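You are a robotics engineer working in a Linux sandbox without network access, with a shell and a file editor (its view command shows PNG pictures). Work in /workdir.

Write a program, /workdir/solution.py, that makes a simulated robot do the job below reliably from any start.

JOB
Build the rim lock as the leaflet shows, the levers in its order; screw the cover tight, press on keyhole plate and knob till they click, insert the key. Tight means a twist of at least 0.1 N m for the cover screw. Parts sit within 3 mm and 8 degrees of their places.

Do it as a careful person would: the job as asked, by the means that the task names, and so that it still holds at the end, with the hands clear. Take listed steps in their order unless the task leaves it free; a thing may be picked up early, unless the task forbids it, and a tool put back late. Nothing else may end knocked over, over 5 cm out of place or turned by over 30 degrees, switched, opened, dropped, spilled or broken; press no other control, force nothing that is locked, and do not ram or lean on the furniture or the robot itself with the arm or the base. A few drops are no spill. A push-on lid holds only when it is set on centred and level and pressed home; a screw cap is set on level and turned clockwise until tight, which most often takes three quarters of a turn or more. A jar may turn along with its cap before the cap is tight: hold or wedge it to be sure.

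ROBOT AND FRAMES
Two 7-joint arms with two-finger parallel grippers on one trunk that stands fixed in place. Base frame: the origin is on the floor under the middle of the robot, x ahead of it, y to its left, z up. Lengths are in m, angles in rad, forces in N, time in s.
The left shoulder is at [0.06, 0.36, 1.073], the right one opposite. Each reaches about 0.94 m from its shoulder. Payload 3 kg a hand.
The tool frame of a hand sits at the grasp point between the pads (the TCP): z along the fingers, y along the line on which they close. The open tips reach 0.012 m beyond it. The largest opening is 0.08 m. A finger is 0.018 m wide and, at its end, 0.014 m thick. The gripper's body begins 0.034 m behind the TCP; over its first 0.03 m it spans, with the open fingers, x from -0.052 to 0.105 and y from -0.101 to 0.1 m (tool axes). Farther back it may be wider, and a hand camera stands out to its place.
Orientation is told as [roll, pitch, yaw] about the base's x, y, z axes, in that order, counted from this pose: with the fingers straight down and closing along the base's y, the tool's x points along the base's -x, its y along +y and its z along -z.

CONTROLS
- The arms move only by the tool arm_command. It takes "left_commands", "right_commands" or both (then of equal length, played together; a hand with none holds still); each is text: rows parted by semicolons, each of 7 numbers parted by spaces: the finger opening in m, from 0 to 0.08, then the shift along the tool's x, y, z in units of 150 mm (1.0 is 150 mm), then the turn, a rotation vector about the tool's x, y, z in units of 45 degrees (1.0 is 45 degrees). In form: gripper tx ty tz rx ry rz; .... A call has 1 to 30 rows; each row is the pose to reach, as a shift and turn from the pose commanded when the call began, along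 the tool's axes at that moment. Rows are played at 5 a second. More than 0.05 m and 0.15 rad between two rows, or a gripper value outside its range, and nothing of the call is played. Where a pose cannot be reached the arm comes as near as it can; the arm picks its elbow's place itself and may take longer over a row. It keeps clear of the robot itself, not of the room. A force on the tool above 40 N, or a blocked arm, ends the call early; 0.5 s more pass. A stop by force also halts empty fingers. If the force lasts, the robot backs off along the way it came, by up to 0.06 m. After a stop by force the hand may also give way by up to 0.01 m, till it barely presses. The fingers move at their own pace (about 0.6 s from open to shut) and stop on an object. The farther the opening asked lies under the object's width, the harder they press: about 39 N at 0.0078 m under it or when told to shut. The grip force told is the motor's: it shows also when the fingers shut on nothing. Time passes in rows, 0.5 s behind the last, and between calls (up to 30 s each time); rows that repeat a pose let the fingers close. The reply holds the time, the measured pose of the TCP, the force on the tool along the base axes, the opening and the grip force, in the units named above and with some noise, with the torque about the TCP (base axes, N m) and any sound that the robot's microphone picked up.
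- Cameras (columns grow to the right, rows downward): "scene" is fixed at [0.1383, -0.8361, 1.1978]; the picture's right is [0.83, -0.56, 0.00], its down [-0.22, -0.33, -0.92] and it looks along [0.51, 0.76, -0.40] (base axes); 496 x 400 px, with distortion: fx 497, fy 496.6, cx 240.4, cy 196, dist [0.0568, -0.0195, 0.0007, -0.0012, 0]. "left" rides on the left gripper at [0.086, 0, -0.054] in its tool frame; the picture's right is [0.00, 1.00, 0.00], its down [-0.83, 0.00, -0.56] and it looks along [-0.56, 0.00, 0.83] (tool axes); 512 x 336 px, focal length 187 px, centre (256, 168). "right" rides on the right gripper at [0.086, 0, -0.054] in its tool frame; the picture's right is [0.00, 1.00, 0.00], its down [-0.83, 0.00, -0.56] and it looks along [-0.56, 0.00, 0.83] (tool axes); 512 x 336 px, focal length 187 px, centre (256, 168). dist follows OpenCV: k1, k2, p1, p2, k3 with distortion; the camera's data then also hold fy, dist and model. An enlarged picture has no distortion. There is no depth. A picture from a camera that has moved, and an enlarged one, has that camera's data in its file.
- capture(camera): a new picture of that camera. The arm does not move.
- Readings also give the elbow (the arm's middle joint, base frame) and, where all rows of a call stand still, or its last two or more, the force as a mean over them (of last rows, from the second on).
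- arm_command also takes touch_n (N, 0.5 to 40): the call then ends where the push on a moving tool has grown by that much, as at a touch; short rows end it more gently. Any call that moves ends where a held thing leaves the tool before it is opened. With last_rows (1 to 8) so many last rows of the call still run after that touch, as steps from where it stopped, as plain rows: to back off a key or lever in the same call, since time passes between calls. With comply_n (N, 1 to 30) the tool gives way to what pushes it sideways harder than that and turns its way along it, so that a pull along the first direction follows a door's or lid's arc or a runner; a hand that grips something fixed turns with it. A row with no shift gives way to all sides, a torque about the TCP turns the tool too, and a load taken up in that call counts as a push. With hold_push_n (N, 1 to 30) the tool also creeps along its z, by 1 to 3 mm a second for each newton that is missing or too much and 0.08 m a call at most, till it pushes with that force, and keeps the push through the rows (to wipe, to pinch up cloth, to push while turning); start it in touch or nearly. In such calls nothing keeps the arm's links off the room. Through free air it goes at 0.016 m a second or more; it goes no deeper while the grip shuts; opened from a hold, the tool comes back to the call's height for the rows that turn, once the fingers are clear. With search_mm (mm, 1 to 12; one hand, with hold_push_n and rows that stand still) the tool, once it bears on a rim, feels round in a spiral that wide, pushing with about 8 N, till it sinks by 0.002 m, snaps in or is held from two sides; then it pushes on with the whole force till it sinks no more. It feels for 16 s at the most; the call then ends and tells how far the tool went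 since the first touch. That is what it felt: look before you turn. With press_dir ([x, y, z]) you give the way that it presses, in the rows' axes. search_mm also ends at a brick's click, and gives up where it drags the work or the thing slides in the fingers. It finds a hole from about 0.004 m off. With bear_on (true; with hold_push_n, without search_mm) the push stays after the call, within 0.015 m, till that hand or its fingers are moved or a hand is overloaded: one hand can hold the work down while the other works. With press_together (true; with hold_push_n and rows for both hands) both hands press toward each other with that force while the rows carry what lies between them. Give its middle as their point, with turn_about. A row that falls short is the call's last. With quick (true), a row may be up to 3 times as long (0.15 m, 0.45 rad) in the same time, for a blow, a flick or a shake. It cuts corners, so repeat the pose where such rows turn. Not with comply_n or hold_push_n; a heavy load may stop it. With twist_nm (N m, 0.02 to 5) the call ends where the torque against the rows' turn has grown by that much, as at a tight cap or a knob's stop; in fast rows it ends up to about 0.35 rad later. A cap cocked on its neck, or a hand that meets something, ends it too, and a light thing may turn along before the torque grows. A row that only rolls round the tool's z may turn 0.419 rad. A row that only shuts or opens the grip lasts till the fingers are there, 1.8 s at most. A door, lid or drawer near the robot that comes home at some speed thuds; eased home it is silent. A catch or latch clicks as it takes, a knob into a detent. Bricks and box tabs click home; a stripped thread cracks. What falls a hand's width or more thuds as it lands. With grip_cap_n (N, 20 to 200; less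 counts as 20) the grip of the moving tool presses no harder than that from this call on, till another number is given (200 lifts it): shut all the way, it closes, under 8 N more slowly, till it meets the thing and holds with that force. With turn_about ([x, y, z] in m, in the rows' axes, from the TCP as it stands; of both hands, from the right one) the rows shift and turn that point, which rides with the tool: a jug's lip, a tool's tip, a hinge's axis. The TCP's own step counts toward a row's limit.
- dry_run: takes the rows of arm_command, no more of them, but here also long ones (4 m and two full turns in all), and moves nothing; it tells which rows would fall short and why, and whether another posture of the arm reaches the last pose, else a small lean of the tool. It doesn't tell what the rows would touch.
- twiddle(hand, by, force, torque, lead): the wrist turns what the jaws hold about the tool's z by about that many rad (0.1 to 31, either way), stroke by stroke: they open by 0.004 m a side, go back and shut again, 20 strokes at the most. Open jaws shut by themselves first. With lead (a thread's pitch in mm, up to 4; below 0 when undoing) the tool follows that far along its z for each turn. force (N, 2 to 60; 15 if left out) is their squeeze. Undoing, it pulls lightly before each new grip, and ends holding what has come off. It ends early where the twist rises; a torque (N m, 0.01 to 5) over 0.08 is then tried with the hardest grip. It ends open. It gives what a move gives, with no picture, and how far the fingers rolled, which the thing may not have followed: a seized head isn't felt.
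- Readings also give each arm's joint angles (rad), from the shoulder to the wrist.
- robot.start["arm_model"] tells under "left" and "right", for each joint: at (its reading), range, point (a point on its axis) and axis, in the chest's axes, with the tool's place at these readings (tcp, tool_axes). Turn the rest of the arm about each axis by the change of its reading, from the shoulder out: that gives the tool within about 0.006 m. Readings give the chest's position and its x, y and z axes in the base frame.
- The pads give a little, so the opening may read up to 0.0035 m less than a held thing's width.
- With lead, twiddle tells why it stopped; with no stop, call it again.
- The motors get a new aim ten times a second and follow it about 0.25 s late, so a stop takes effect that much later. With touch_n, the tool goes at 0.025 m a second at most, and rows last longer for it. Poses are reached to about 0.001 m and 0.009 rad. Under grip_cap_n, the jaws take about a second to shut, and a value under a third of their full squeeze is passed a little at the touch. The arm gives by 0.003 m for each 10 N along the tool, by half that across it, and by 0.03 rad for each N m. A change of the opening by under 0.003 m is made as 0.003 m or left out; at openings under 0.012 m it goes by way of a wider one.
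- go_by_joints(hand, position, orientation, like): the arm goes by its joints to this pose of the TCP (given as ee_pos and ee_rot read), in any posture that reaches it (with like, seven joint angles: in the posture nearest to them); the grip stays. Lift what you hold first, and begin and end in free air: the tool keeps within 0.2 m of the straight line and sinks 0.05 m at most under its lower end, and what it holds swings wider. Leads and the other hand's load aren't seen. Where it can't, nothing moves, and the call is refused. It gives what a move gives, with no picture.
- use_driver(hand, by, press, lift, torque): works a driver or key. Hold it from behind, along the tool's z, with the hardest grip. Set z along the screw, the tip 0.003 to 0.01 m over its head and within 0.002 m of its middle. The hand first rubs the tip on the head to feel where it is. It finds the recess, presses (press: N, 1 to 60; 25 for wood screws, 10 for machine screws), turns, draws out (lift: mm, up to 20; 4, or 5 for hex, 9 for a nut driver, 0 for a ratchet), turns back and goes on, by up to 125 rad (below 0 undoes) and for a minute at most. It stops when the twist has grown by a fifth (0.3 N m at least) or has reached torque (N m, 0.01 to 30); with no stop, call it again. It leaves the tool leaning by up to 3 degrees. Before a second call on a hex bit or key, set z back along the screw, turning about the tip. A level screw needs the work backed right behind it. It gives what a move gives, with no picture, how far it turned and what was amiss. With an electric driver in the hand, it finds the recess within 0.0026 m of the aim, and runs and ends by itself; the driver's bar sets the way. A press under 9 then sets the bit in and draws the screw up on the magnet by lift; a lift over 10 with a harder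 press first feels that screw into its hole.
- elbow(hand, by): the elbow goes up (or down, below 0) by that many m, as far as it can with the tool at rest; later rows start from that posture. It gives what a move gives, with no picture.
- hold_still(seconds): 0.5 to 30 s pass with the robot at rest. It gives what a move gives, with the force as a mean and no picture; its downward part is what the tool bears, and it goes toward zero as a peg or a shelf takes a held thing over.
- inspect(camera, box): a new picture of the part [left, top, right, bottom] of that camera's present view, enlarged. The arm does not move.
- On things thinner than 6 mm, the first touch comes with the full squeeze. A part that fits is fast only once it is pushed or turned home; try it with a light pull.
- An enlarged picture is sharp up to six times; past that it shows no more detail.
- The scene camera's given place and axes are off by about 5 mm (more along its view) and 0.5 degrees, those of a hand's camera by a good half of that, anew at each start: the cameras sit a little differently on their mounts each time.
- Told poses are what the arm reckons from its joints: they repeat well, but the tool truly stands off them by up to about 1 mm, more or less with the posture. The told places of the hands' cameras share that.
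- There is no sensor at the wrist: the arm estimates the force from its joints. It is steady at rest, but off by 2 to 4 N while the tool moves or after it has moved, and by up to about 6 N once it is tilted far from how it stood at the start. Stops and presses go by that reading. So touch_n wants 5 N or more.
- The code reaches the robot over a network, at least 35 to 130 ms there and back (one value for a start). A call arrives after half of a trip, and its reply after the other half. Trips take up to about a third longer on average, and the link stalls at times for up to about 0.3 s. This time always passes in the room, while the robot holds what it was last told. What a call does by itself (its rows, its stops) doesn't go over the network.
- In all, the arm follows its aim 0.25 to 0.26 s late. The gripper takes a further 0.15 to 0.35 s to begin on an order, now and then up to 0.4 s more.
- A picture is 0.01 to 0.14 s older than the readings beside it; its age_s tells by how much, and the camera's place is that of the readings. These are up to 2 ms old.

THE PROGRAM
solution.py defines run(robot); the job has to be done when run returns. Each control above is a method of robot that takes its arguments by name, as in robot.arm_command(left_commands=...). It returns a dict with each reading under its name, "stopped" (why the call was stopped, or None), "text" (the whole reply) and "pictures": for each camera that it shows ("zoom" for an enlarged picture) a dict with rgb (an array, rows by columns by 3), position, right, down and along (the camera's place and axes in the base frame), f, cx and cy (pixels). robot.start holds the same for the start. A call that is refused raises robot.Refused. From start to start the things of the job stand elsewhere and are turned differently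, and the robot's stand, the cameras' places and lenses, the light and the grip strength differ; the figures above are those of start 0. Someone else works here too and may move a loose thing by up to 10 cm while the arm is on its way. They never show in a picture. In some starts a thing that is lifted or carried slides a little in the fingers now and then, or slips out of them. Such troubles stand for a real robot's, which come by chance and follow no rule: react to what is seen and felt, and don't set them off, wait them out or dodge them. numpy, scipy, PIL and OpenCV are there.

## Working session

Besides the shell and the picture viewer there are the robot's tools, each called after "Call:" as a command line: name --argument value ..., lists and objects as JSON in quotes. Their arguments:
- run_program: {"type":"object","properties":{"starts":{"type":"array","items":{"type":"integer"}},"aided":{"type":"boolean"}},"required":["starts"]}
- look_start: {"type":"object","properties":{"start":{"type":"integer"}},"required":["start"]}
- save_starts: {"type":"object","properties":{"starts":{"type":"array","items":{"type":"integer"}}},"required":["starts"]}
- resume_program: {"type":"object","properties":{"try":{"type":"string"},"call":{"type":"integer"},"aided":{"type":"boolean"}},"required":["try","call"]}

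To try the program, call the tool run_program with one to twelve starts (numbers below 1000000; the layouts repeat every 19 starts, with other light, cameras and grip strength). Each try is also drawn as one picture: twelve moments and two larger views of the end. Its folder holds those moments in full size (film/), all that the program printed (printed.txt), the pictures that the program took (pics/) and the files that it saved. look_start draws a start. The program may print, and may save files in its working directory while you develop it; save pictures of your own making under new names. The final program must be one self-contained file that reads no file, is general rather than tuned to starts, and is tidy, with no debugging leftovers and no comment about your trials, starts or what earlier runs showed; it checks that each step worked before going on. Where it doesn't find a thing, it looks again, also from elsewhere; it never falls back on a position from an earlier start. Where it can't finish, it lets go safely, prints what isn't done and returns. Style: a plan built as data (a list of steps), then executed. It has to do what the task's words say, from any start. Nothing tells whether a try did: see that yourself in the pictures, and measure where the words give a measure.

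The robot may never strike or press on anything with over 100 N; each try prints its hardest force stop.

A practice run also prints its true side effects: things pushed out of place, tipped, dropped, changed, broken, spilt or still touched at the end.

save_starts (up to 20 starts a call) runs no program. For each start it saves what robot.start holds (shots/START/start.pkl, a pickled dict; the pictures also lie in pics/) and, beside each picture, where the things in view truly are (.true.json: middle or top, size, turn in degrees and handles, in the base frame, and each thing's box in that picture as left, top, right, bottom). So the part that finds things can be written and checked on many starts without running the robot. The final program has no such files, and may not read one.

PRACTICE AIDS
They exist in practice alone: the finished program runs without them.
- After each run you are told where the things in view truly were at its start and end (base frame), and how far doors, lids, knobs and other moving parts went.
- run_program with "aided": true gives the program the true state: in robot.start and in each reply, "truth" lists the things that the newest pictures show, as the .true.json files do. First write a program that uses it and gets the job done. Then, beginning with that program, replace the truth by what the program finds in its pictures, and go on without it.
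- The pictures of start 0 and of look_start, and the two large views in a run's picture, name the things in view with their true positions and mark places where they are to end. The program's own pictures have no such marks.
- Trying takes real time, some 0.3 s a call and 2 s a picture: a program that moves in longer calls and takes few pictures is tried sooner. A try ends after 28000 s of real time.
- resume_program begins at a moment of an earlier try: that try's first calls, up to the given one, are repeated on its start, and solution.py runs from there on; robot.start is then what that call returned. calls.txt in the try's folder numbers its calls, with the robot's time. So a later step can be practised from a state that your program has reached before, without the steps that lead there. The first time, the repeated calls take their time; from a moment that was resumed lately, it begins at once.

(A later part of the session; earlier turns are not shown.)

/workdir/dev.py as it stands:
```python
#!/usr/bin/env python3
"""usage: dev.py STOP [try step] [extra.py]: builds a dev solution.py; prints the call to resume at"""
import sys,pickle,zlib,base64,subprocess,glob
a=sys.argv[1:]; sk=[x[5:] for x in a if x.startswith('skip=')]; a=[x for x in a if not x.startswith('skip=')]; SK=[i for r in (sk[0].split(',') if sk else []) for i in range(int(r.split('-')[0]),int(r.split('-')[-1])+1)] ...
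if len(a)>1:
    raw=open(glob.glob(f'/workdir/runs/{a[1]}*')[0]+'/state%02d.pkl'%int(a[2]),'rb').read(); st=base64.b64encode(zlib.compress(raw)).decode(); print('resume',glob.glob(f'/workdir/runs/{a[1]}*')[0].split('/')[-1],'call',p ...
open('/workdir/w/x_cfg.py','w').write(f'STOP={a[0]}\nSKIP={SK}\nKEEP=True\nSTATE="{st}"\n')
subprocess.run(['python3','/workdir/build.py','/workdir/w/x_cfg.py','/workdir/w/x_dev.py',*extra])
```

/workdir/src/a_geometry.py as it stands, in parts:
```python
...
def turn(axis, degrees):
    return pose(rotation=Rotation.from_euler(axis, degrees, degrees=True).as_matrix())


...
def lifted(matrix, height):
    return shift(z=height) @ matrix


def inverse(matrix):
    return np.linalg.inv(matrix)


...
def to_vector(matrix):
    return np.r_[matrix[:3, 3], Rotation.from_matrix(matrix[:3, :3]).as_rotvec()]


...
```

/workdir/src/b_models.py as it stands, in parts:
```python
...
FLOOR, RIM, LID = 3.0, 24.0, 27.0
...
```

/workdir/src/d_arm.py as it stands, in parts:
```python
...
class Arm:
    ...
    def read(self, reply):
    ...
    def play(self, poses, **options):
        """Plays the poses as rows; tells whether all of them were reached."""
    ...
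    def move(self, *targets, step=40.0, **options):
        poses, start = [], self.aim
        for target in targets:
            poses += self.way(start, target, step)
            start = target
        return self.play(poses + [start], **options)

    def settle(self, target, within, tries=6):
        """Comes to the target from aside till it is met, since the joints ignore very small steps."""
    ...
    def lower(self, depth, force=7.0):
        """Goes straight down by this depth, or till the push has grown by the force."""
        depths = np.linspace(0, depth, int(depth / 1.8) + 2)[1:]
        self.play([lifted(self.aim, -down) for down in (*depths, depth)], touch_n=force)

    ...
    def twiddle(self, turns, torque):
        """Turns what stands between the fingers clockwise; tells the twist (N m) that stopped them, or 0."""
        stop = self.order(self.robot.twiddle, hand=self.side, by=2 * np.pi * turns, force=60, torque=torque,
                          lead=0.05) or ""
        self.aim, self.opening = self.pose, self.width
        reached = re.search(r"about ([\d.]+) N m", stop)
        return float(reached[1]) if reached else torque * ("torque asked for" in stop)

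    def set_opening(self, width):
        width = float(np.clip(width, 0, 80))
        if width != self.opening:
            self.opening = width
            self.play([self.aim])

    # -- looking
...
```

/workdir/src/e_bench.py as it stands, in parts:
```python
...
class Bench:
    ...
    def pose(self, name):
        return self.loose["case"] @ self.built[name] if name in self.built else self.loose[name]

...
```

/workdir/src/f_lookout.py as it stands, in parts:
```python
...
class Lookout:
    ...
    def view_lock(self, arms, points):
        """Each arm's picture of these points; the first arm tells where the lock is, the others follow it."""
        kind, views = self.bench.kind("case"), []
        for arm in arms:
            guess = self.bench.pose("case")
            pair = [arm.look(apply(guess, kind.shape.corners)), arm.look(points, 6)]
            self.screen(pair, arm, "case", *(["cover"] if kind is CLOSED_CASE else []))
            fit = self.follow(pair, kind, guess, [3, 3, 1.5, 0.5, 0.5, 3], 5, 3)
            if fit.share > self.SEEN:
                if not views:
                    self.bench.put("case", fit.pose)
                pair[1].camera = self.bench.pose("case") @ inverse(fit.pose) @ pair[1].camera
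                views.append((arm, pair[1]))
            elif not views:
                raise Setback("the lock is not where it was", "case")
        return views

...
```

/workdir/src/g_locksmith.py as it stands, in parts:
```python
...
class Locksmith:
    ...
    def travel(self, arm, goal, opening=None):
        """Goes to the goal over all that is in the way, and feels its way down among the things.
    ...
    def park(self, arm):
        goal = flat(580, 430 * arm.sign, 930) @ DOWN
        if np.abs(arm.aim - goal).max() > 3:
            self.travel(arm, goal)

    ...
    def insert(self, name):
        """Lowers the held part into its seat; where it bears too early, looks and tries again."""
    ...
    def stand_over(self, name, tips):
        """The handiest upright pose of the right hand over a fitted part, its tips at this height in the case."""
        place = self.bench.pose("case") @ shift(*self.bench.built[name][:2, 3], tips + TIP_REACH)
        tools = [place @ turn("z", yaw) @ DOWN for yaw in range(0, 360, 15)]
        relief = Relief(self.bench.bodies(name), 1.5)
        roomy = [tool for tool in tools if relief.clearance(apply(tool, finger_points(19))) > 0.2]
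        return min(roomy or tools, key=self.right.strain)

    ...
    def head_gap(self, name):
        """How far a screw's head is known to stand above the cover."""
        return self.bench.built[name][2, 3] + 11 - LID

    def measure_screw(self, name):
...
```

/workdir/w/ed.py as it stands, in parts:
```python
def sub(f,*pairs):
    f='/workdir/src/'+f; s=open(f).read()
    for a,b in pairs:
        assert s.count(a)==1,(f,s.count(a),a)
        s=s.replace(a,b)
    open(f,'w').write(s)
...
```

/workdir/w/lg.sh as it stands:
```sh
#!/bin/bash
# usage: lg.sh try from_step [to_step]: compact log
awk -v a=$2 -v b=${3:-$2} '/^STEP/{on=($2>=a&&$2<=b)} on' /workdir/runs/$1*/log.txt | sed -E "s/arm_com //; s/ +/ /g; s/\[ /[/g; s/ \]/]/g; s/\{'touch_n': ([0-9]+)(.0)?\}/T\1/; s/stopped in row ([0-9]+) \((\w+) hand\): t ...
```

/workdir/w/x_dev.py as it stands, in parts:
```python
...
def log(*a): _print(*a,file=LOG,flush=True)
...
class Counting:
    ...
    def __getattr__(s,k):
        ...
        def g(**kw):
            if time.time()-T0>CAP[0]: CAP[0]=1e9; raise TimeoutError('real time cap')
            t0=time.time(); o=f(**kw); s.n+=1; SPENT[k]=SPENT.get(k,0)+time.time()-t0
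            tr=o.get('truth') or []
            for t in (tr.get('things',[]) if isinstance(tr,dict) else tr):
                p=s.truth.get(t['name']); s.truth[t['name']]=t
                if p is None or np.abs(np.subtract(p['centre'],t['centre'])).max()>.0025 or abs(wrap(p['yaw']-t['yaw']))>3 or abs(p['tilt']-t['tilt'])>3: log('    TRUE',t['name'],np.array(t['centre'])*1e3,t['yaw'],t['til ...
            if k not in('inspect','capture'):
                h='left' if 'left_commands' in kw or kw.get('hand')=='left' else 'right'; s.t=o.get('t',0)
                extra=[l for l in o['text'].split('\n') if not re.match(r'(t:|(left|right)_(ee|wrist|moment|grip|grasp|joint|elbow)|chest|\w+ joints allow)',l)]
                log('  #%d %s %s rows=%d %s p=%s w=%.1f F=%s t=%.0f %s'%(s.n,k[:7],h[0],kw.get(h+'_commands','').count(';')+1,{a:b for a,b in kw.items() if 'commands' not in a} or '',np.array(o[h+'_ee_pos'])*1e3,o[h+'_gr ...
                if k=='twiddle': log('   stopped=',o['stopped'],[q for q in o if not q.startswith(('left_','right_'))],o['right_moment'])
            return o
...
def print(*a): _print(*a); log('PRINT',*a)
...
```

```bash
cd /workdir; W=200 bash w/lg.sh 032_start36 16 18 | grep -E "fit[0-9]|TRUE|STEP|twid" | cut -c1-170 | head -60; grep -c TRUE runs/032_start36/log.txt; grep TRUE runs/032_start36/log.txt | grep -i screw; grep -h "hardest" runs/032_start3[679]/log.txt | grep -m3 "stopped" | cut -c1-400
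```

```text
STEP 16 fit the first screw real 1698 cpu 101 {'arm_command': 1327, 'inspect': 214, 'capture': 10}
 fit139 check screw p=[605.1 -315.21 750.03] yaw -90.1 tilt 0.2 share 0.78 n 73 d0=[0.96 0.32 -0.17] [-0.05 0.04 -0.]
 fit140 check screw p=[604.3 -314.37 749.88] yaw -90.1 tilt 0.2 share 0.79 n 76 d0=[-0.84 -0.8 -0.15] [-0.01 -0.04 -0.]
 fit141 check screw p=[603.82 -314.41 749.68] yaw -90.1 tilt 0.2 share 0.84 n 81 d0=[0.05 -0.48 -0.2] [0.03 -0.03 -0.]
 fit142 check screw p=[605.53 -315.45 749.5] yaw -90.1 tilt 0.2 share 0.85 n 80 d0=[1.04 1.71 -0.18] [-0.05 0.02 -0.]
 fit143 view_lock closed p=[750.19 -97.86 742.68] yaw -91.2 tilt 0.1 share 0.74 n 299 d0=[0.12 0.8 -0.02] [0.14 -0.01 -0.06]
 fit144 view_lock closed p=[747.5 -93.63 741.89] yaw -90.3 tilt 0.4 share 0.57 n 389 d0=[-4.17 -2.78 -0.79] [-0.13 0.33 0.86]
 fit145 in_hand screw p=[707.04 -147.61 773.41] yaw 133.6 tilt 0.6 share 0.90 n 133 d0=[0.26 -0.12 -0.17] [0.18 -0.12 0.]
 fit146 view_lock closed p=[750.19 -97.85 742.8] yaw -91.2 tilt 0.1 share 0.76 n 357 d0=[-0.01 -0. 0.13] [0.05 0.01 0.04]
 fit147 view_lock closed p=[747.65 -94.02 741.76] yaw -90.3 tilt 0.4 share 0.57 n 378 d0=[-3.78 -2.62 -1.04] [-0.19 0.33 0.82]
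 fit148 sits screw p=[708.18 -149.11 764.52] yaw 134.0 tilt 0.3 share 0.80 n 187 d0=[-0.11 -0.01 -0.33] [0.3 -0.3 -0.]
STEP 17 tighten the first screw real 1868 cpu 106 {'arm_command': 1478, 'inspect': 227, 'capture': 10}
 fit149 view_lock closed p=[749.61 -99.55 742.56] yaw -91.7 tilt 0.2 share 0.85 n 262 d0=[1.71 -0.54 -0.24] [-0.17 -0.25 -0.58]
 fit150 view_lock closed p=[746.34 -94.45 742.2] yaw -93.3 tilt 0.3 share 0.41 n 275 d0=[-5. -3.42 -0.34] [-0.16 -0.03 -1.52]
 fit151 measure_screw screw p=[707.5 -150.6 761.86] yaw -91.7 tilt 0.4 share 0.65 n 148 d0=[0.29 0.25 -0.38] [-0.01 0.59 0.]
 #602 twiddle r r1 {'hand': 'right', 'by': 30.787608005179976, 'force': 60, 'torque': 0.2, 'lead': 0.05} p=[708.6 -149.5 781.6] w=17.7 F=[-1.6 -0.3 -1.1] t=1091 fingers r
 fit152 view_lock closed p=[748.89 -99.43 742.47] yaw -91.3 tilt 0.2 share 0.82 n 262 d0=[-0.1 -0.73 -0.09] [-0.07 0.01 0.43]
 fit153 view_lock closed p=[745.82 -94.64 742.05] yaw -92.9 tilt 0.5 share 0.39 n 269 d0=[-4.72 -3.17 -0.41] [-0.14 -0.24 -1.63]
 fit154 measure_screw screw p=[706.87 -151.75 757.99] yaw -91.3 tilt 0.6 share 0.91 n 84 d0=[1.24 -0.04 -4.21] [-0.07 0.69 0.]
 #617 twiddle r r1 {'hand': 'right', 'by': 30.787608005179976, 'force': 60, 'torque': 0.2, 'lead': 0.05} p=[707.2 -150.6 782.5] w=17.2 F=[-1.4 0.2 0.2] t=1178 fingers rol
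 fit155 view_lock closed p=[748.14 -99.24 742.42] yaw -91.8 tilt 0.3 share 0.82 n 263 d0=[-0.17 -0.75 -0.05] [-0.06 -0.02 -0.48]
 fit156 view_lock closed p=[746.27 -94.1 741.39] yaw -91.4 tilt 0.5 share 0.55 n 360 d0=[-5.08 -2.03 -1.01] [-0.23 0.41 0.33]
 fit157 measure_screw screw p=[706.03 -150.5 758.61] yaw -91.8 tilt 0.7 share 0.72 n 123 d0=[0.52 0.25 -3.6] [0.23 0.83 0.]
 #633 twiddle r r1 {'hand': 'right', 'by': 30.787608005179976, 'force': 60, 'torque': 0.2, 'lead': 0.05} p=[707.6 -151.5 782.8] w=17.2 F=[-1.8 -0.4 -1.1] t=1275 fingers r
 fit158 view_lock closed p=[748.31 -99.25 742.54] yaw -91.9 tilt 0.3 share 0.79 n 259 d0=[0.01 0.17 0.13] [-0.05 -0.04 -0.16]
 fit159 view_lock closed p=[744.68 -94.52 741.91] yaw -93.2 tilt 0.6 share 0.42 n 280 d0=[-4.61 -3.79 -0.63] [-0.29 -0.14 -1.24]
 fit160 measure_screw screw p=[705.69 -150.98 758.16] yaw -91.9 tilt 0.5 share 0.60 n 105 d0=[1.12 -0.1 -4.25] [0.01 0.65 0.]
 #649 twiddle r r1 {'hand': 'right', 'by': 30.787608005179976, 'force': 60, 'torque': 0.2, 'lead': 0.05} p=[705.7 -150.8 783.1] w=17.2 F=[-1.1 0.7 0.3] t=1364 fingers rol
 fit161 view_lock closed p=[747.6 -99.13 742.54] yaw -92.5 tilt 0.3 share 0.82 n 267 d0=[-0.1 -0.71 -0.] [0.02 0.02 -0.59]
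 fit162 view_lock closed p=[744.27 -94.12 742.07] yaw -94.3 tilt 0.6 share 0.44 n 299 d0=[-4.86 -3.55 -0.47] [-0.2 -0.2 -1.8]
 fit163 measure_screw screw p=[704.71 -150.11 758.48] yaw -92.5 tilt 0.4 share 0.58 n 105 d0=[0.8 0.14 -3.9] [0.3 0.55 0.]
 #664 twiddle r r1 {'hand': 'right', 'by': 30.787608005179976, 'force': 60, 'torque': 0.2, 'lead': 0.05} p=[705.8 -150.5 782.9] w=17.2 F=[-2.4 0.3 -1.4] t=1452 fingers ro
 fit164 view_lock closed p=[747.17 -99.04 742.31] yaw -92.9 tilt 0.3 share 0.82 n 265 d0=[-0.07 -0.43 -0.23] [-0.01 0. -0.39]
 fit165 view_lock closed p=[745.3 -93.76 741.48] yaw -92.7 tilt 0.5 share 0.56 n 366 d0=[-5.18 -2.14 -0.82] [-0.21 0.41 0.25]
 fit166 measure_screw screw p=[704.07 -149.3 758.61] yaw -92.9 tilt 0.7 share 0.64 n 112 d0=[0.37 0.25 -3.53] [0.35 0.87 0.]
 #679 twiddle r r1 {'hand': 'right', 'by': 30.787608005179976, 'force': 60, 'torque': 0.2, 'lead': 0.05} p=[705. -148.5 782.7] w=17.2 F=[-3.1 1. -1.] t=1539 fingers rolle
 fit167 view_lock closed p=[747.05 -98.96 742.59] yaw -93.1 tilt 0.3 share 0.81 n 261 d0=[-0.07 -0.13 0.27] [0. 0.03 -0.21]
 fit168 view_lock closed p=[743.8 -94.14 741.92] yaw -94.6 tilt 0.7 share 0.49 n 327 d0=[-4.64 -3.51 -0.66] [-0.27 -0.29 -1.46]
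 fit169 measure_screw screw p=[703.57 -149.37 758.55] yaw -93.1 tilt 0.5 share 0.61 n 109 d0=[0.68 0.09 -3.83] [0.28 0.62 0.]
 #693 twiddle r r1 {'hand': 'right', 'by': 30.787608005179976, 'force': 60, 'torque': 0.2, 'lead': 0.05} p=[704.4 -148.2 782.8] w=17.2 F=[-2.1 1.4 -1.4] t=1626 fingers ro
END 22:37:19 {'arm_command': 1779, 'inspect': 256, 'capture': 10, 'hold_still': 10, 'twiddle': 2117}
89
  #335 arm_com r rows=1  p=[648.6   5.8 752.5] w=35.6 F=[-0.9  0.6  0.1] t=540 left_mean force: [0.35, -0.96, -1.79] | right_mean force: [-1.72, -1.06, 3.37] | stops so far: 1, the hardest at 40 N | stopped in row 1 (right hand): the force on the tool passed its limit at 40 N (the readings are from after the stop); the commanded pose is now the measured one
  #425 arm_com l rows=6 {'touch_n': 7.0} p=[649.2   7.2 752.1] w=25.2 F=[-1.  -0.4 -1.2] t=683 stops so far: 1, the hardest at 40 N | stopped in row 5 (left hand): the force on the tool changed by as much as was asked; the commanded pose now lies on the row's line, as far along as the tool got
  #567 arm_com r rows=6 {'touch_n': 7.0} p=[ 709.1 -149.1  787.3] w=9.6 F=[-1.5 -0.3  0.7] t=907 stops so far: 1, the hardest at 40 N | stopped in row 6 (right hand): the force on the tool changed by as much as was asked; the commanded pose now lies on the row's line, as far along as the tool got
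```

```bash
cd /workdir; cat w/lg.sh w/ev.sh; for s in 36 37 39 40 41 43 45; do echo == $s; grep -n "hardest" runs/032_start$s/log.txt | head -1 | cut -d: -f1 | while read n; do head -$n runs/032_start$s/log.txt | grep "^STEP" | tail -1 | cut -c1-50; sed -n "$((n-2)),$((n+1))p" runs/032_start$s/log.txt | cut -c1-260; done; done
```

```text
#!/bin/bash
# usage: lg.sh try from_step [to_step]: compact log
awk -v a=$2 -v b=${3:-$2} '/^STEP/{on=($2>=a&&$2<=b)} on' /workdir/runs/$1*/log.txt | sed -E "s/arm_com //; s/ +/ /g; s/\[ /[/g; s/ \]/]/g; s/\{'touch_n': ([0-9]+)(.0)?\}/T\1/; s/stopped in row ([0-9]+) \((\w+) hand\): the force on the tool changed by as much as was asked[^|]*/TOUCH@\1/; s/rows=/r/" | sed -E "s/ (left|right)_mean force: \[[^]]*\]( \|)?//g" | sed -E "s/ ?stops so far: [0-9]+, the hardest at [0-9]+ N( \|)?//" | cut -c1-${W:-170}
#!/bin/bash
# usage: ev.sh try from [to]: events only
W=${W:-150} /workdir/w/lg.sh $1 $2 $3 | sed -E 's/ (left|right)_mean force: \[[^]]*\]( \|)?//g; s/ real [0-9]+ cpu.*//' | grep -v -E '^ #[0-9]+ [lr] r[0-9]+ p=[^=]*w=[^=]*F=[^=]*t=[0-9]+ ?(left_mean.*|right_mean.*)?$' | awk '!/ (view_lock|spot) /{print; next} {for(i=1;i<NF;i++) if($i=="share"){ if(($2=="spot"&&$(i+1)>0.33)||($2=="view_lock"&&$(i+1)<0.5)) print}}' | grep -v -E "${X:-^$}"
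== 36
STEP 11 fit lever 2 real 980 cpu 55 {'arm_command'
  #333 arm_com r rows=3  p=[648.8   5.6 768.1] w=38.2 F=[-0.4 -0.3 -2.1] t=536 
  #334 arm_com r rows=10 {'touch_n': 7.0} p=[649.    5.6 752.5] w=38.0 F=[-0.9 -0.8  1.4] t=539 
  #335 arm_com r rows=1  p=[648.6   5.8 752.5] w=35.6 F=[-0.9  0.6  0.1] t=540 left_mean force: [0.35, -0.96, -1.79] | right_mean force: [-1.72, -1.06, 3.37] | stops so far: 1, the hardest at 40 N | stopped in row 1 (right hand): the force on the tool passed i
  #336 arm_com r rows=1  p=[649.1   5.7 752.5] w=38.5 F=[-1.   0.4 -1.9] t=541 left_mean force: [0.51, -0.82, -1.92] | right_mean force: [-1.36, 0.27, -0.83] | stops so far: 1, the hardest at 40 N
== 37
STEP 13 fit lever 4 real 1695 cpu 156 {'arm_comman
    TRUE blue lever [619.  38. 742.] -104.0 0
  #531 arm_com l rows=6 {'touch_n': 7.0} p=[621.   45.9 752.3] w=25.0 F=[1.1 0.1 2.5] t=897 
  #532 arm_com l rows=1  p=[620.6  46.1 752.4] w=32.9 F=[0.2 0.  0.7] t=898 left_mean force: [-0.1, 0.73, 4.89] | right_mean force: [0.12, 0.01, 0.09] | stops so far: 1, the hardest at 40 N | stopped in row 1 (left hand): the force on the tool passed its limit
  #533 arm_com l rows=5  p=[620.8  46.  782.7] w=32.9 F=[-0.2  1.1  0.3] t=900 stops so far: 1, the hardest at 40 N
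== 39
STEP 16 fit the first screw real 1800 cpu 121 {'ar
  #544 arm_com r rows=3  p=[ 615.4 -307.5  785.1] w=22.8 F=[-1.4  0.   0.4] t=947 
  #545 arm_com r rows=10 {'touch_n': 7.0} p=[ 615.7 -307.7  772.1] w=22.8 F=[-2.4  0.   4.8] t=949 
  #546 arm_com r rows=1  p=[ 615.8 -307.7  772.1] w=16.3 F=[-0.7  0.9 -0.3] t=950 left_mean force: [-1.02, 0.92, 0.53] | right_mean force: [-3.45, -0.06, 7.7] | stops so far: 1, the hardest at 40 N | stopped in row 1 (right hand): the force on the tool passed 
  #547 arm_com r rows=1  p=[ 615.8 -307.6  772.1] w=23.2 F=[-0.5  1.  -0.3] t=951 left_mean force: [-1.39, 0.94, 0.69] | right_mean force: [-0.54, 1.13, -0.1] | stops so far: 1, the hardest at 40 N
== 40
STEP 11 fit lever 2 real 1045 cpu 89 {'arm_command
    TRUE yellow lever [671.  50. 742.] -15.0 0
  #333 arm_com l rows=6 {'touch_n': 7.0} p=[662.8  52.6 751.9] w=24.8 F=[ 2.4 -1.9  2. ] t=554 
  #334 arm_com l rows=1  p=[662.6  52.8 751.9] w=32.9 F=[ 1.1 -0.6  1.8] t=554 left_mean force: [0.9, -1.2, 5.63] | right_mean force: [0.49, 0.26, 0.26] | stops so far: 1, the hardest at 40 N | stopped in row 1 (left hand): the force on the tool passed its lim
  #335 arm_com l rows=5  p=[662.3  52.9 781.9] w=32.9 F=[ 2.  -0.6 -0.4] t=556 stops so far: 1, the hardest at 40 N
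== 41
STEP 14 fit lever 5 real 1397 cpu 79 {'arm_command
  #480 arm_com r rows=3  p=[667.8  37.4 766.3] w=38.3 F=[-2.9  1.  -1.2] t=795 
  #481 arm_com r rows=10 {'touch_n': 7.0} p=[667.9  37.3 752.4] w=38.3 F=[-2.9  0.7  2.7] t=798 
  #482 arm_com r rows=1  p=[668.2  37.5 752.4] w=34.8 F=[-1.9  0.6 -0.3] t=799 left_mean force: [0.71, 1.22, 0.72] | right_mean force: [-4.02, 0.15, 5.48] | stops so far: 1, the hardest at 40 N | stopped in row 1 (right hand): the force on the tool passed its 
  #483 arm_com r rows=1  p=[668.2  37.4 752.4] w=37.7 F=[-1.8  0.6 -1.2] t=800 left_mean force: [0.69, 1.24, 0.76] | right_mean force: [-1.76, 0.52, -0.75] | stops so far: 1, the hardest at 40 N
== 43
STEP 10 fit lever 1 real 1202 cpu 113 {'arm_comman
    TRUE red lever [671.  20. 742.] -90.0 0
  #328 arm_com l rows=6 {'touch_n': 7.0} p=[671.   26.8 752.4] w=24.9 F=[-0.6  1.3  2.1] t=673 
  #329 arm_com l rows=1  p=[671.1  26.8 752.4] w=32.8 F=[ 2.1  1.4 -0.2] t=674 left_mean force: [-1.11, 1.57, 4.18] | right_mean force: [0.72, -0.08, -0.27] | stops so far: 1, the hardest at 40 N | stopped in row 1 (left hand): the force on the tool passed its
  #330 arm_com l rows=5  p=[671.3  26.6 782.4] w=33.1 F=[-0.4  1.1 -2.5] t=675 stops so far: 1, the hardest at 40 N
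== 45
STEP 13 fit lever 4 real 1296 cpu 69 {'arm_command
  #435 arm_com r rows=3  p=[598.7  47.1 766.4] w=37.8 F=[-0.2 -0.3  0.5] t=728 
  #436 arm_com r rows=10 {'touch_n': 7.0} p=[598.5  47.5 752.8] w=37.4 F=[-0.4 -1.5  4.4] t=730 
  #437 arm_com r rows=1  p=[598.9  47.9 752.8] w=24.8 F=[ 0.6 -0.6  1.4] t=731 left_mean force: [0.91, -0.79, -1.45] | right_mean force: [-0.84, -2.1, 7.05] | stops so far: 1, the hardest at 40 N | stopped in row 1 (right hand): the force on the tool passed it
  #438 arm_com r rows=11  p=[733.  -85.8 794.9] w=0.0 F=[-0.7 -0.3  0. ] t=734 left_mean force: [1.33, 0.71, -0.91] | right_mean force: [-0.42, -0.41, -0.16] | stops so far: 1, the hardest at 40 N
```

```bash
cd /workdir; cat w/fits.py w/refit.py; for s in 36 38 40 42 44 47; do echo == $s; grep "view_lock" runs/032_start$s/log.txt | awk 'NR%2==0' | sed -E 's/ +/ /g; s/\[ /[/g' | awk '{print $3,$(NF-9),$(NF-8),$(NF-7),$(NF-6),$(NF-5),$(NF-4),$(NF-3)}' | awk '$1=="case"{l=$0;next} {if(l){print l;l=""} print}' | head -8; done
```

```text
from dev import *
rows=[[]]
for n in sys.argv[2:]:
    P,d=loadfit(sys.argv[1],int(n))
    for p in P:
        im=draw(p,shape_of(d['name']),d['pose']); im=cv2.resize(im,(int(336*im.shape[1]/im.shape[0]),336),interpolation=cv2.INTER_AREA)
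        cv2.putText(im,n,(4,16),0,.55,(0,255,255),1)
        if sum(i.shape[1] for i in rows[-1])+im.shape[1]>1560: rows.append([])
        rows[-1].append(im)
show(pad([pad(x,1) for x in rows if x],0),1560)
from dev import *
# refit.py run n[,n..] [zoom]: refit with present models and draw
ims=[]
for a in sys.argv[1:]:
    r,n=a.split(':'); P,d=loadfit(r,int(n)); sh=shape_of(d['name'])
    f=best_fit(P,sh,[d['pose']],d['doubt'],**d['o']); print(a,d['name'],'share %.2f n %d'%(f.share,f.count),to_vector(inverse(d['pose'])@f.pose)[:3])
    for p in P:
        q=p.project(apply(f.pose,sh.corners)); lo=np.clip(q.min(0)-12,0,None).astype(int); hi=np.minimum(q.max(0)+12,p.rgb.shape[1::-1]).astype(int); k=min(480/(hi-lo)); k=min(k,6)
        im=cv2.resize(bgr(p)[lo[1]:hi[1],lo[0]:hi[0]],None,fx=k,fy=k,interpolation=cv2.INTER_CUBIC)
        for u in (p.project(apply(f.pose,p.edges_of(sh,f.pose)[0]))-lo+.5)*k-.5: cv2.circle(im,tuple((u*8).round().astype(int)),9,(0,0,255),-1,cv2.LINE_AA,3)
        ims.append(im)
rows=[[]]
for im in ims:
    if sum(i.shape[1] for i in rows[-1])+im.shape[1]>1500: rows.append([])
    rows[-1].append(im)
show(pad([pad(x,1) for x in rows if x],0))
== 36
case 0.79 n 442 d0=[-2.31 0.17 -0.75] [0.05
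closed share 0.64 n 593 d0=[-3.82 -1.46 -0.96]
closed share 0.57 n 389 d0=[-4.17 -2.78 -0.79]
closed share 0.57 n 378 d0=[-3.78 -2.62 -1.04]
closed share 0.41 n 275 d0=[-5. -3.42 -0.34]
closed share 0.39 n 269 d0=[-4.72 -3.17 -0.41]
closed share 0.55 n 360 d0=[-5.08 -2.03 -1.01]
closed share 0.42 n 280 d0=[-4.61 -3.79 -0.63]
== 38
case 0.77 n 245 d0=[-0.42 1.42 -1.18] [0.03
closed share 0.62 n 518 d0=[-0.8 0.67 -1.34]
closed share 0.60 n 430 d0=[-1.26 0.83 -1.21]
closed 0.60 n 424 d0=[-1.7 0.74 -1.34] [-0.07
closed share 0.58 n 408 d0=[-3.19 1.18 -0.68]
closed share 0.55 n 386 d0=[-2.9 0.69 -0.73]
closed share 0.59 n 412 d0=[-3.22 0.7 -0.69]
closed share 0.58 n 403 d0=[-3.32 0.91 -0.74]
== 40
case share 0.64 n 305 d0=[-0.65 0.66 -0.49]
closed share 0.60 n 539 d0=[-0.93 1.18 -0.72]
closed 0.63 n 464 d0=[-1.16 1.29 -0.84] [-0.07
closed share 0.56 n 403 d0=[-2.32 0.66 -0.67]
closed share 0.60 n 429 d0=[-0.54 1.95 -0.67]
closed share 0.53 n 383 d0=[-0.88 1.63 -0.75]
closed share 0.57 n 416 d0=[-2.24 0.84 -0.66]
closed share 0.57 n 405 d0=[-0.45 1.72 -0.92]
== 42
case share 0.76 n 413 d0=[0.94 -0.71 0.28]
closed share 0.64 n 588 d0=[0.19 -0.96 0.61]
closed share 0.62 n 435 d0=[-0.1 0.29 0.65]
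closed share 0.62 n 419 d0=[-0.3 -0.11 0.59]
closed n 405 d0=[1.45 0.27 0.4 ] [0.08
closed share 0.61 n 413 d0=[1.1 0.29 -0.08]
closed share 0.60 n 403 d0=[1.53 0.39 -0.04]
closed 0.60 n 409 d0=[-0.2 0.36 0.45] [0.12
== 44
case share 0.76 n 491 d0=[-1.37 -1.12 -0.64]
closed share 0.65 n 591 d0=[0.26 0.11 -1.48]
closed share 0.62 n 405 d0=[-0.24 0.67 -1.06]
closed share 0.58 n 367 d0=[-0.18 0.9 -0.95]
closed share 0.51 n 328 d0=[-0.86 0.71 -1.32]
closed share 0.59 n 374 d0=[-0.66 1.09 -1.15]
closed share 0.61 n 387 d0=[0.18 0.63 -1.29]
closed share 0.60 n 395 d0=[-0.89 0.92 -1.14]
== 47
case share 0.67 n 385 d0=[0.64 -0.62 0.51]
closed 0.61 n 560 d0=[0.32 -0.73 0.4 ]
closed share 0.62 n 434 d0=[0.39 -0.32 0.15]
closed share 0.57 n 378 d0=[0.49 -0.22 -0.05]
closed share 0.56 n 372 d0=[1.41 0.3 0.52]
closed share 0.58 n 390 d0=[1.05 0.44 0.13]
closed share 0.60 n 397 d0=[0.43 0.25 0.26]
closed share 0.58 n 387 d0=[0.18 -0.13 0.24]
```

```bash
cd /workdir; cat src/c_vision.py
```

```text
from a_geometry import *

# ----------------------------------------------------------------------------
# Finding a shape's pose from the edges in pictures
# ----------------------------------------------------------------------------


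class Picture:
    """One picture with its camera's pose; `blockers` lists the (shape, pose) pairs in the way."""

    DIRECTIONS = 12
    FAINT = 0.04

    def __init__(self, data, correction=np.eye(4)):
        self.rgb, self.focal = data["rgb"], float(data["f"])
        self.centre = np.array([data["cx"], data["cy"]], np.float32) - 0.5
        axes = Rotation.from_matrix(np.c_[data["right"], data["down"], data["along"]])
        self.told = pose(1000 * np.asarray(data["position"]), axes.as_matrix())
        self.camera = self.told @ correction
        self.blockers = []
        image = cv2.GaussianBlur(np.sqrt(self.rgb.astype(np.float32) + 6), (0, 0), 0.9)
        self.gx = cv2.Sobel(image, cv2.CV_32F, 1, 0, scale=1 / 8)
        self.gy = cv2.Sobel(image, cv2.CV_32F, 0, 1, scale=1 / 8)
        self._distances = None

    def pixels(self, local):
        return self.centre + local[..., :2] * (self.focal / np.maximum(local[..., 2:], 1))

    def project(self, points):
        return self.pixels(apply(inverse(self.camera), points))

    def inside(self, pixels, border=2):
        size = np.array(self.rgb.shape[1::-1])
        return ((pixels >= border) & (pixels <= size - 1 - border)).all(-1)

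    def on_plane(self, pixels, z):
        """Where the rays through these pixels meet the level plane at height z."""
        rays = np.c_[(np.atleast_2d(pixels) - self.centre) / self.focal,
                     np.ones(len(np.atleast_2d(pixels)))] @ self.camera[:3, :3].T
        return self.camera[:3, 3] + rays * ((z - self.camera[2, 3]) / rays[:, 2:])

    def unblocked(self, points, margin=0.5):
        free = self.inside(self.project(points))
        for shape, place in self.blockers:
            back = inverse(place)
            free[free] = ~shape.hides(apply(back, points[free]),
                                      apply(back, self.camera[:3, 3]), margin)
        return free

    def edges_of(self, shape, place):
        """The shape's edge points that show here, and their normals in the picture."""
        shown = shape.seen_from(apply(inverse(place), self.camera[:3, 3]))
        shown = shown[self.unblocked(apply(place, shape.points[shown]))]
        points = shape.points[shown]
        along = (self.project(apply(place, points + 0.05 * shape.tangents[shown]))
                 - self.project(apply(place, points)))
        length = np.linalg.norm(along, axis=1)
        keep = length > 0.3 * np.max(length, initial=0)
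        return points[keep], unit(along[keep]) @ np.array([[0.0, 1.0], [-1.0, 0.0]])

    def nearest_edges(self, pixels, normals, reach):
        """Offset along each normal to the best edge within reach (px), and its strength."""
        steps = np.arange(-int(reach) - 2, int(reach) + 3)
        where = (pixels[:, None] + steps[None, :, None] * normals[:, None]).astype(np.float32)
        gx, gy = (cv2.remap(g, where[..., 0], where[..., 1], cv2.INTER_LINEAR)
                  for g in (self.gx, self.gy))
        nx, ny = normals[:, 0, None, None], normals[:, 1, None, None]
        across = np.linalg.norm(gx * nx + gy * ny, axis=2)
        along = np.linalg.norm(gx * ny - gy * nx, axis=2)[:, 1:-1]
        before, here, after = across[:, :-2], across[:, 1:-1], across[:, 2:]
        peak = (here > before) & (here >= after) & (here > self.FAINT) & (along < 0.6 * here)
        offset = steps[1:-1] + 0.5 * (before - after) / np.minimum(before - 2 * here + after, -1e-6)
        strength = np.where(peak, here / (here + 0.15), 0)
        best = (strength * np.exp(-2 * (offset / (reach + 1)) ** 2)).argmax(1)
        rows = np.arange(len(pixels))
        return offset[rows, best], strength[rows, best]

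    def edge_distances(self):
        """For each direction, a map of the distance (px) to the nearest edge of that direction."""
        if self._distances is None:
            xx, yy, xy = ((a * b).sum(2) for a, b in
                          ((self.gx, self.gx), (self.gy, self.gy), (self.gx, self.gy)))
            angle = 0.5 * np.arctan2(2 * xy, xx - yy)
            size = np.sqrt(0.5 * (xx + yy + np.hypot(xx - yy, 2 * xy)))
            floor = max(0.09, 3.5 * float(np.median(size)))
            dx, dy = ((400 * size * f(angle)).astype(np.int16) for f in (np.cos, np.sin))
            edges = cv2.Canny(dx, dy, 400 * floor, 640 * floor, L2gradient=True) > 0
            maps = []
            for k in range(self.DIRECTIONS):
                fits = edges & (np.abs(wrap(np.degrees(angle) - 180 * k / self.DIRECTIONS, 180)) < 16)
                maps.append(cv2.distanceTransform((~fits).astype(np.uint8), cv2.DIST_L2, 3))
            self._distances = np.minimum(maps, 1000)
        return self._distances


def resampled(source, target, size):
    """A picture as another lens at the same place would show it, and which pixels it covers."""
    scale = target["f"] / source["f"]
    offset = [target[key] - scale * source[key] + (scale - 1) / 2 for key in ("cx", "cy")]
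    mapping = np.c_[scale * np.eye(2), offset]
    rgb = source["rgb"].astype(np.float32)
    covered = cv2.warpAffine(np.ones(rgb.shape[:2], np.uint8), mapping, size, flags=cv2.INTER_NEAREST)
    return cv2.warpAffine(rgb, mapping, size, borderMode=cv2.BORDER_REPLICATE), covered > 0


def grid(*spans):
    """All shifts on a grid; each span is (reach, step) for one axis."""
    axes = [np.arange(-(reach // step), reach // step + 1) * step for reach, step in spans]
    shifts = np.stack(np.meshgrid(*axes, indexing="ij"), -1).reshape(-1, len(spans))
    return np.pad(shifts, ((0, 0), (0, 3 - len(spans))))


def edge_support(picture, shape, place, shifts, slack):
    """For each shift of the place: how many of the shape's edge points meet an edge, and of how many."""
    points, normals = picture.edges_of(shape, place)
    total = len(points)
    if not total:
        return np.zeros(len(shifts)), 0
    maps = picture.edge_distances()
    local = apply(inverse(picture.camera) @ place, points).astype(np.float32)
    moves = (shifts @ picture.camera[:3, :3]).astype(np.float32)
    which = np.round(np.arctan2(normals[:, 1], normals[:, 0]) / np.pi * len(maps)).astype(int) % len(maps)
    spread = max(1.0, slack * picture.focal / np.median(local[:, 2]))
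    support, kept = np.zeros(len(shifts)), np.arange(len(shifts))
    for count in (24, 160):
        some = np.unique(np.linspace(0, total - 1, count).astype(int))
        pixels = np.rint(picture.pixels(local[some] + moves[kept, None])).astype(np.int32)
        u = np.clip(pixels[..., 0], 0, maps.shape[2] - 1)
        v = np.clip(pixels[..., 1], 0, maps.shape[1] - 1)
        near = 1 / (1 + (maps[which[some], v, u] / spread) ** 2) ** 2
        mean = np.where((u == pixels[..., 0]) & (v == pixels[..., 1]), near, 0.15).mean(1)
        support[kept] = mean * (0.8 if count == 24 else 1)
        kept = kept[np.argsort(-mean)[:150 + len(shifts) // 30]]
    return support * total, total


def best_guesses(pictures, shape, places, shifts, slack, count=4):
    """Tries every shift (base axes) of every place; gives the best poses that differ."""
    scores = np.zeros((len(places), len(shifts)), np.float32)
    for row, place in enumerate(places):
        support, totals = zip(*(edge_support(picture, shape, place, shifts, slack) for picture in pictures))
        scores[row] = sum(support) / (sum(totals) + 10)
    guesses = []
    probe = shape.corners[:: 1 + len(shape.corners) // 20]
    for index in np.argsort(-scores, axis=None)[:100 * count]:
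        row, column = np.unravel_index(index, scores.shape)
        guess = pose(shifts[column]) @ places[row]
        if all(np.abs(apply(guess, probe) - apply(other, probe)).max() > 2.5 * slack
               for other in guesses):
            guesses.append(guess)
        if len(guesses) == count:
            break
    return guesses


class Fit:
    """A fitted pose; `share` is the part of the expected edges that was found."""

    def __init__(self, place, share, count):
        self.pose, self.share, self.count = place, share, count
        self.score = share * count / (count + 20)


def refine(pictures, shape, guess, doubt, reaches=(2.0, 1.2, 0.8, 0.5, 0.35, 0.3),
           prior=None, frame=np.eye(4)):
    """Pulls the shape onto the edges.

    `doubt` gives the spread (mm, degrees) round the prior pose, along and about the axes of
    `frame`, which is given in the shape's frame.
    """
    anchor = (guess if prior is None else prior) @ frame
    stiffness = 1 / np.r_[doubt[:3], np.radians(doubt[3:])] ** 2
    place, back = guess @ frame, inverse(frame)
    share, count = 0.0, 0
    for reach in reaches:
        slopes, misses, weights, limits = [], [], [], []
        for picture in pictures:
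            points, normals = picture.edges_of(shape, place @ back)
            if not len(points):
                continue
            points = apply(back, points)
            view = inverse(picture.camera) @ place
            local = apply(view, points)
            scale = picture.focal / local[:, 2]
            offset, strength = picture.nearest_edges(picture.pixels(local), normals,
                                                     max(1.0, reach * np.median(scale)))
            pull = np.c_[normals, -(normals * local[:, :2]).sum(1) / local[:, 2]] @ view[:3, :3]
            slopes.append(np.c_[pull, np.cross(points, pull)])
            misses.append(offset / scale)
            weights.append(strength / (0.2 ** 2 + (1.0 / scale) ** 2))
            limits.append(np.maximum(reach, 1.5 / scale))
        if not slopes:
            return Fit(guess, 0.0, 0)
        slope, miss, weight, limit = map(np.concatenate, (slopes, misses, weights, limits))
        weight *= min(1, 60 / max(np.count_nonzero(weight), 1))
        drift, step = to_vector(inverse(anchor) @ place), np.zeros(6)
        for _ in range(5):
            trust = weight / (1 + ((miss - slope @ step) / (0.4 * limit)) ** 2) ** 2
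            step = np.linalg.solve(slope.T @ (slope * trust[:, None]) + np.diag(stiffness),
                                   slope.T @ (trust * miss) - stiffness * drift)
        place = place @ from_vector(step)
        found = (weight > 0) & (np.abs(miss - slope @ step) < 0.7 * limit)
        share, count = found.mean(), int(found.sum())
    return Fit(place @ back, share, count)


def best_fit(pictures, shape, guesses, doubt, favour=0.0, **options):
    """The best of the fits from these guesses; another has to beat the first one's score by `favour`."""
    fits = [refine(pictures, shape, guess, doubt, **options) for guess in guesses]
    return max(fits, key=lambda fit: fit.score + favour * (fit is fits[0]))


def search(picture, kind, area, heights, rests=(np.eye(4),), count=6):
    """Fits of a kind of thing anywhere in an area (x0, x1, y0, y1), the best first."""
    shape = kind.shape
    slack = float(np.clip(shape.radius / 14, 1.5, 6))
    step = np.degrees(2 * slack / shape.radius)
    cells = np.maximum(np.round(np.diff(area)[::2] / max(170, 2.5 * shape.radius)), 1).astype(int)
    reach = np.diff(area)[::2] / cells / 2
    shifts = grid((reach[0] + slack, 1.5 * slack), (reach[1] + slack, 1.5 * slack))
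    places = []
    for rest in rests:
        period = kind.period if tilt_of(rest) % 180 < 1 else 360
        yaws = np.linspace(0, period, int(period / step) + 1, endpoint=False)
        centred = shift(*-apply(rest, shape.middle)[:2]) @ rest
        places += [flat(area[0] + (2 * i + 1) * reach[0], area[2] + (2 * j + 1) * reach[1], z, yaw) @ centred
                   for i in range(cells[0]) for j in range(cells[1]) for z in heights for yaw in yaws]
    reaches = (2 * slack, 1.5 * slack, slack, 1.2, 0.8, 0.6)
    fits = [refine([picture], shape, guess, [10, 10, 0.5, 0.2, 0.2, 10], reaches, frame=level_frame(guess))
            for guess in best_guesses([picture], shape, places, shifts, slack, count)]
    return sorted(fits, key=lambda fit: -fit.score)


def level_frame(place):
    """The base's axes, told in the frame of a thing at this pose."""
    return pose(rotation=place[:3, :3].T)
```

```bash
cd /workdir; python3 w/fits.py 032_start36 144 150 156
```

```text
(no output)
```

View /workdir/w/v.png

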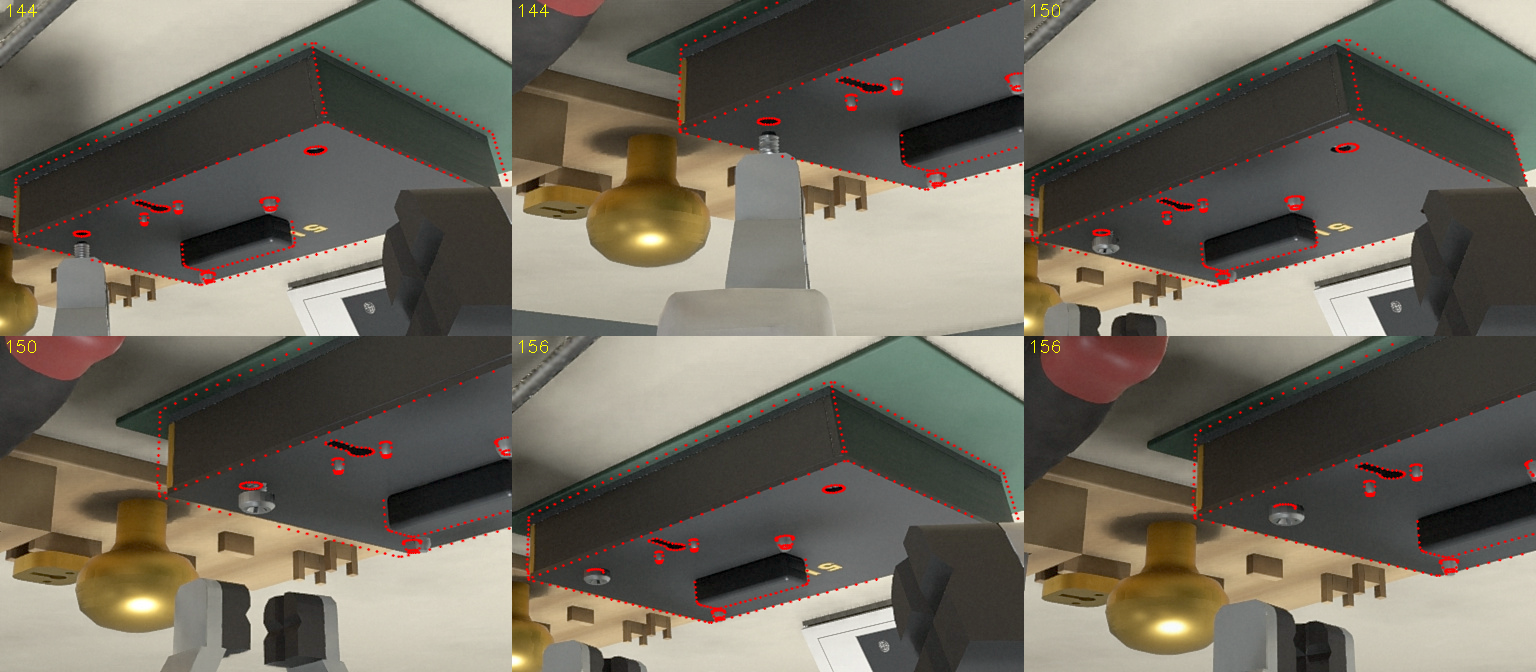

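```bash
cd /workdir; cp -r src w/src_v5
cat > w/x_twist.py <<'E'
def after(w):
    arm=w.right; name='first screw'; R=w.robot
    def M(n=3):
        return [R.hold_still(seconds=.5)['right_moment'][2] for _ in range(n)]
    def roll(deg,step=22,**o):
        n=int(abs(deg)/step)+1; a=arm.aim
        ok=arm.play([a@turn('z',deg*k/n) for k in range(1,n+1)],**o)
        return ok,round(float(np.degrees(to_vector(inverse(a)@arm.pose)[5])))
    try:
        tool=w.stand_over(name,LID)
        log('ROLL',arm.roll(tool),arm.roll(tool@turn('z',20)))
        w.park(w.left)
        w.travel(arm,lifted(tool,14),19); arm.lower(17,5)
        cover=arm.pose[2,3]-tool[2,3]
        arm.settle(lifted(tool,cover+1.2),0.4,3)
        s=np.sign(arm.roll(tool@turn('z',20))-arm.roll(tool))
        roll(s*(47-arm.roll(tool))-120)
        for k in range(12):
            t0=time.time()
            arm.set_opening(0); wd=arm.width
            r=roll(240); m=M()
            arm.set_opening(18); m2=M(2); roll(-240)
            log('STROKE',k,'w',round(wd,1),r,m,m2,arm.pose[:3,3],round(time.time()-t0))
        roll(100)
        for tw in (0.1,0.1,0.14,0.14,0.18):
            r0=roll(40,8,twist_nm=tw); m0=M(2); roll(-r0[1])
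            arm.set_opening(0); r=roll(40,8,twist_nm=tw); m=M(2); arm.set_opening(18); roll(-r[1])
            log('TWIST',tw,'open',r0,m0,'shut',r,m)
        for tw in (0.12,0.12):
            try:
                o=R.twiddle(hand='right',by=1.5,force=60,torque=tw); arm.read(o); arm.aim=arm.pose; arm.opening=arm.width
                log('TWID',tw,o['stopped'],o['fingers rolled'],o['strokes'])
            except R.Refused as e: log('REFUSED',e)
        arm.move(lifted(arm.aim,30),step=8)
        w.measure_screw(name); log('GAP',w.head_gap(name))
    except Exception: import traceback; print('CRASH',traceback.format_exc()[-500:])
E
python3 - <<'E'
import sys; sys.path.insert(0,'/workdir/w')
from ed import *
sub('/workdir/w/x_dev.py',("t0=time.time(); o=f(**kw); s.n+=1;","t0=time.time()\n            try: o=f(**kw)\n            except s.Refused as e: log('  REFUSED',k,e); raise\n            s.n+=1;"))
sub('/workdir/src/f_lookout.py',("[3, 3, 1.5, 0.5, 0.5, 3], 5, 3)","[3, 3, 1.5, 0.5, 0.5, 3], 9 if views else 5, 3)"))
sub('/workdir/src/d_arm.py',("""            self.opening = width
            self.play([self.aim])
""","""            self.opening = width
            any(self.play([self.aim]) for _ in range(3))
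"""))
E
cat w/ed.py; python3 dev.py 17 skip=4-14 w/x_twist.py
```

```text
def sub(f,*pairs):
    f='/workdir/src/'+f; s=open(f).read()
    for a,b in pairs:
        assert s.count(a)==1,(f,s.count(a),a)
        s=s.replace(a,b)
    open(f,'w').write(s)
def between(f,a,b,new):
    f='/workdir/src/'+f; s=open(f).read(); i=s.index(a); j=s.index(b,i) if b else len(s); open(f,'w').write(s[:i]+new+s[j:])
2249 lines
Traceback (most recent call last):
  File "<stdin>", line 3, in <module>
  File "/workdir/w/ed.py", line 2, in sub
    f='/workdir/src/'+f; s=open(f).read()
                           ~~~~^^^
FileNotFoundError: [Errno 2] No such file or directory: '/workdir/src//workdir/w/x_dev.py'
```

```bash
cd /workdir; python3 - <<'E'
import sys; sys.path.insert(0,'/workdir/w')
from ed import *
sub('../w/x_dev.py',("t0=time.time(); o=f(**kw); s.n+=1;","t0=time.time()\n            try: o=f(**kw)\n            except s.Refused as e: log('  REFUSED',k,e); raise\n            s.n+=1;"))
sub('f_lookout.py',("[3, 3, 1.5, 0.5, 0.5, 3], 5, 3)","[3, 3, 1.5, 0.5, 0.5, 3], 9 if views else 5, 3)"))
sub('d_arm.py',("""            self.opening = width
            self.play([self.aim])
""","""            self.opening = width
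            any(self.play([self.aim]) for _ in range(3))
"""))
E
python3 dev.py 17 skip=4-14 w/x_twist.py; python3 -c "import solution"; nproc
```

```text
2252 lines
2
```

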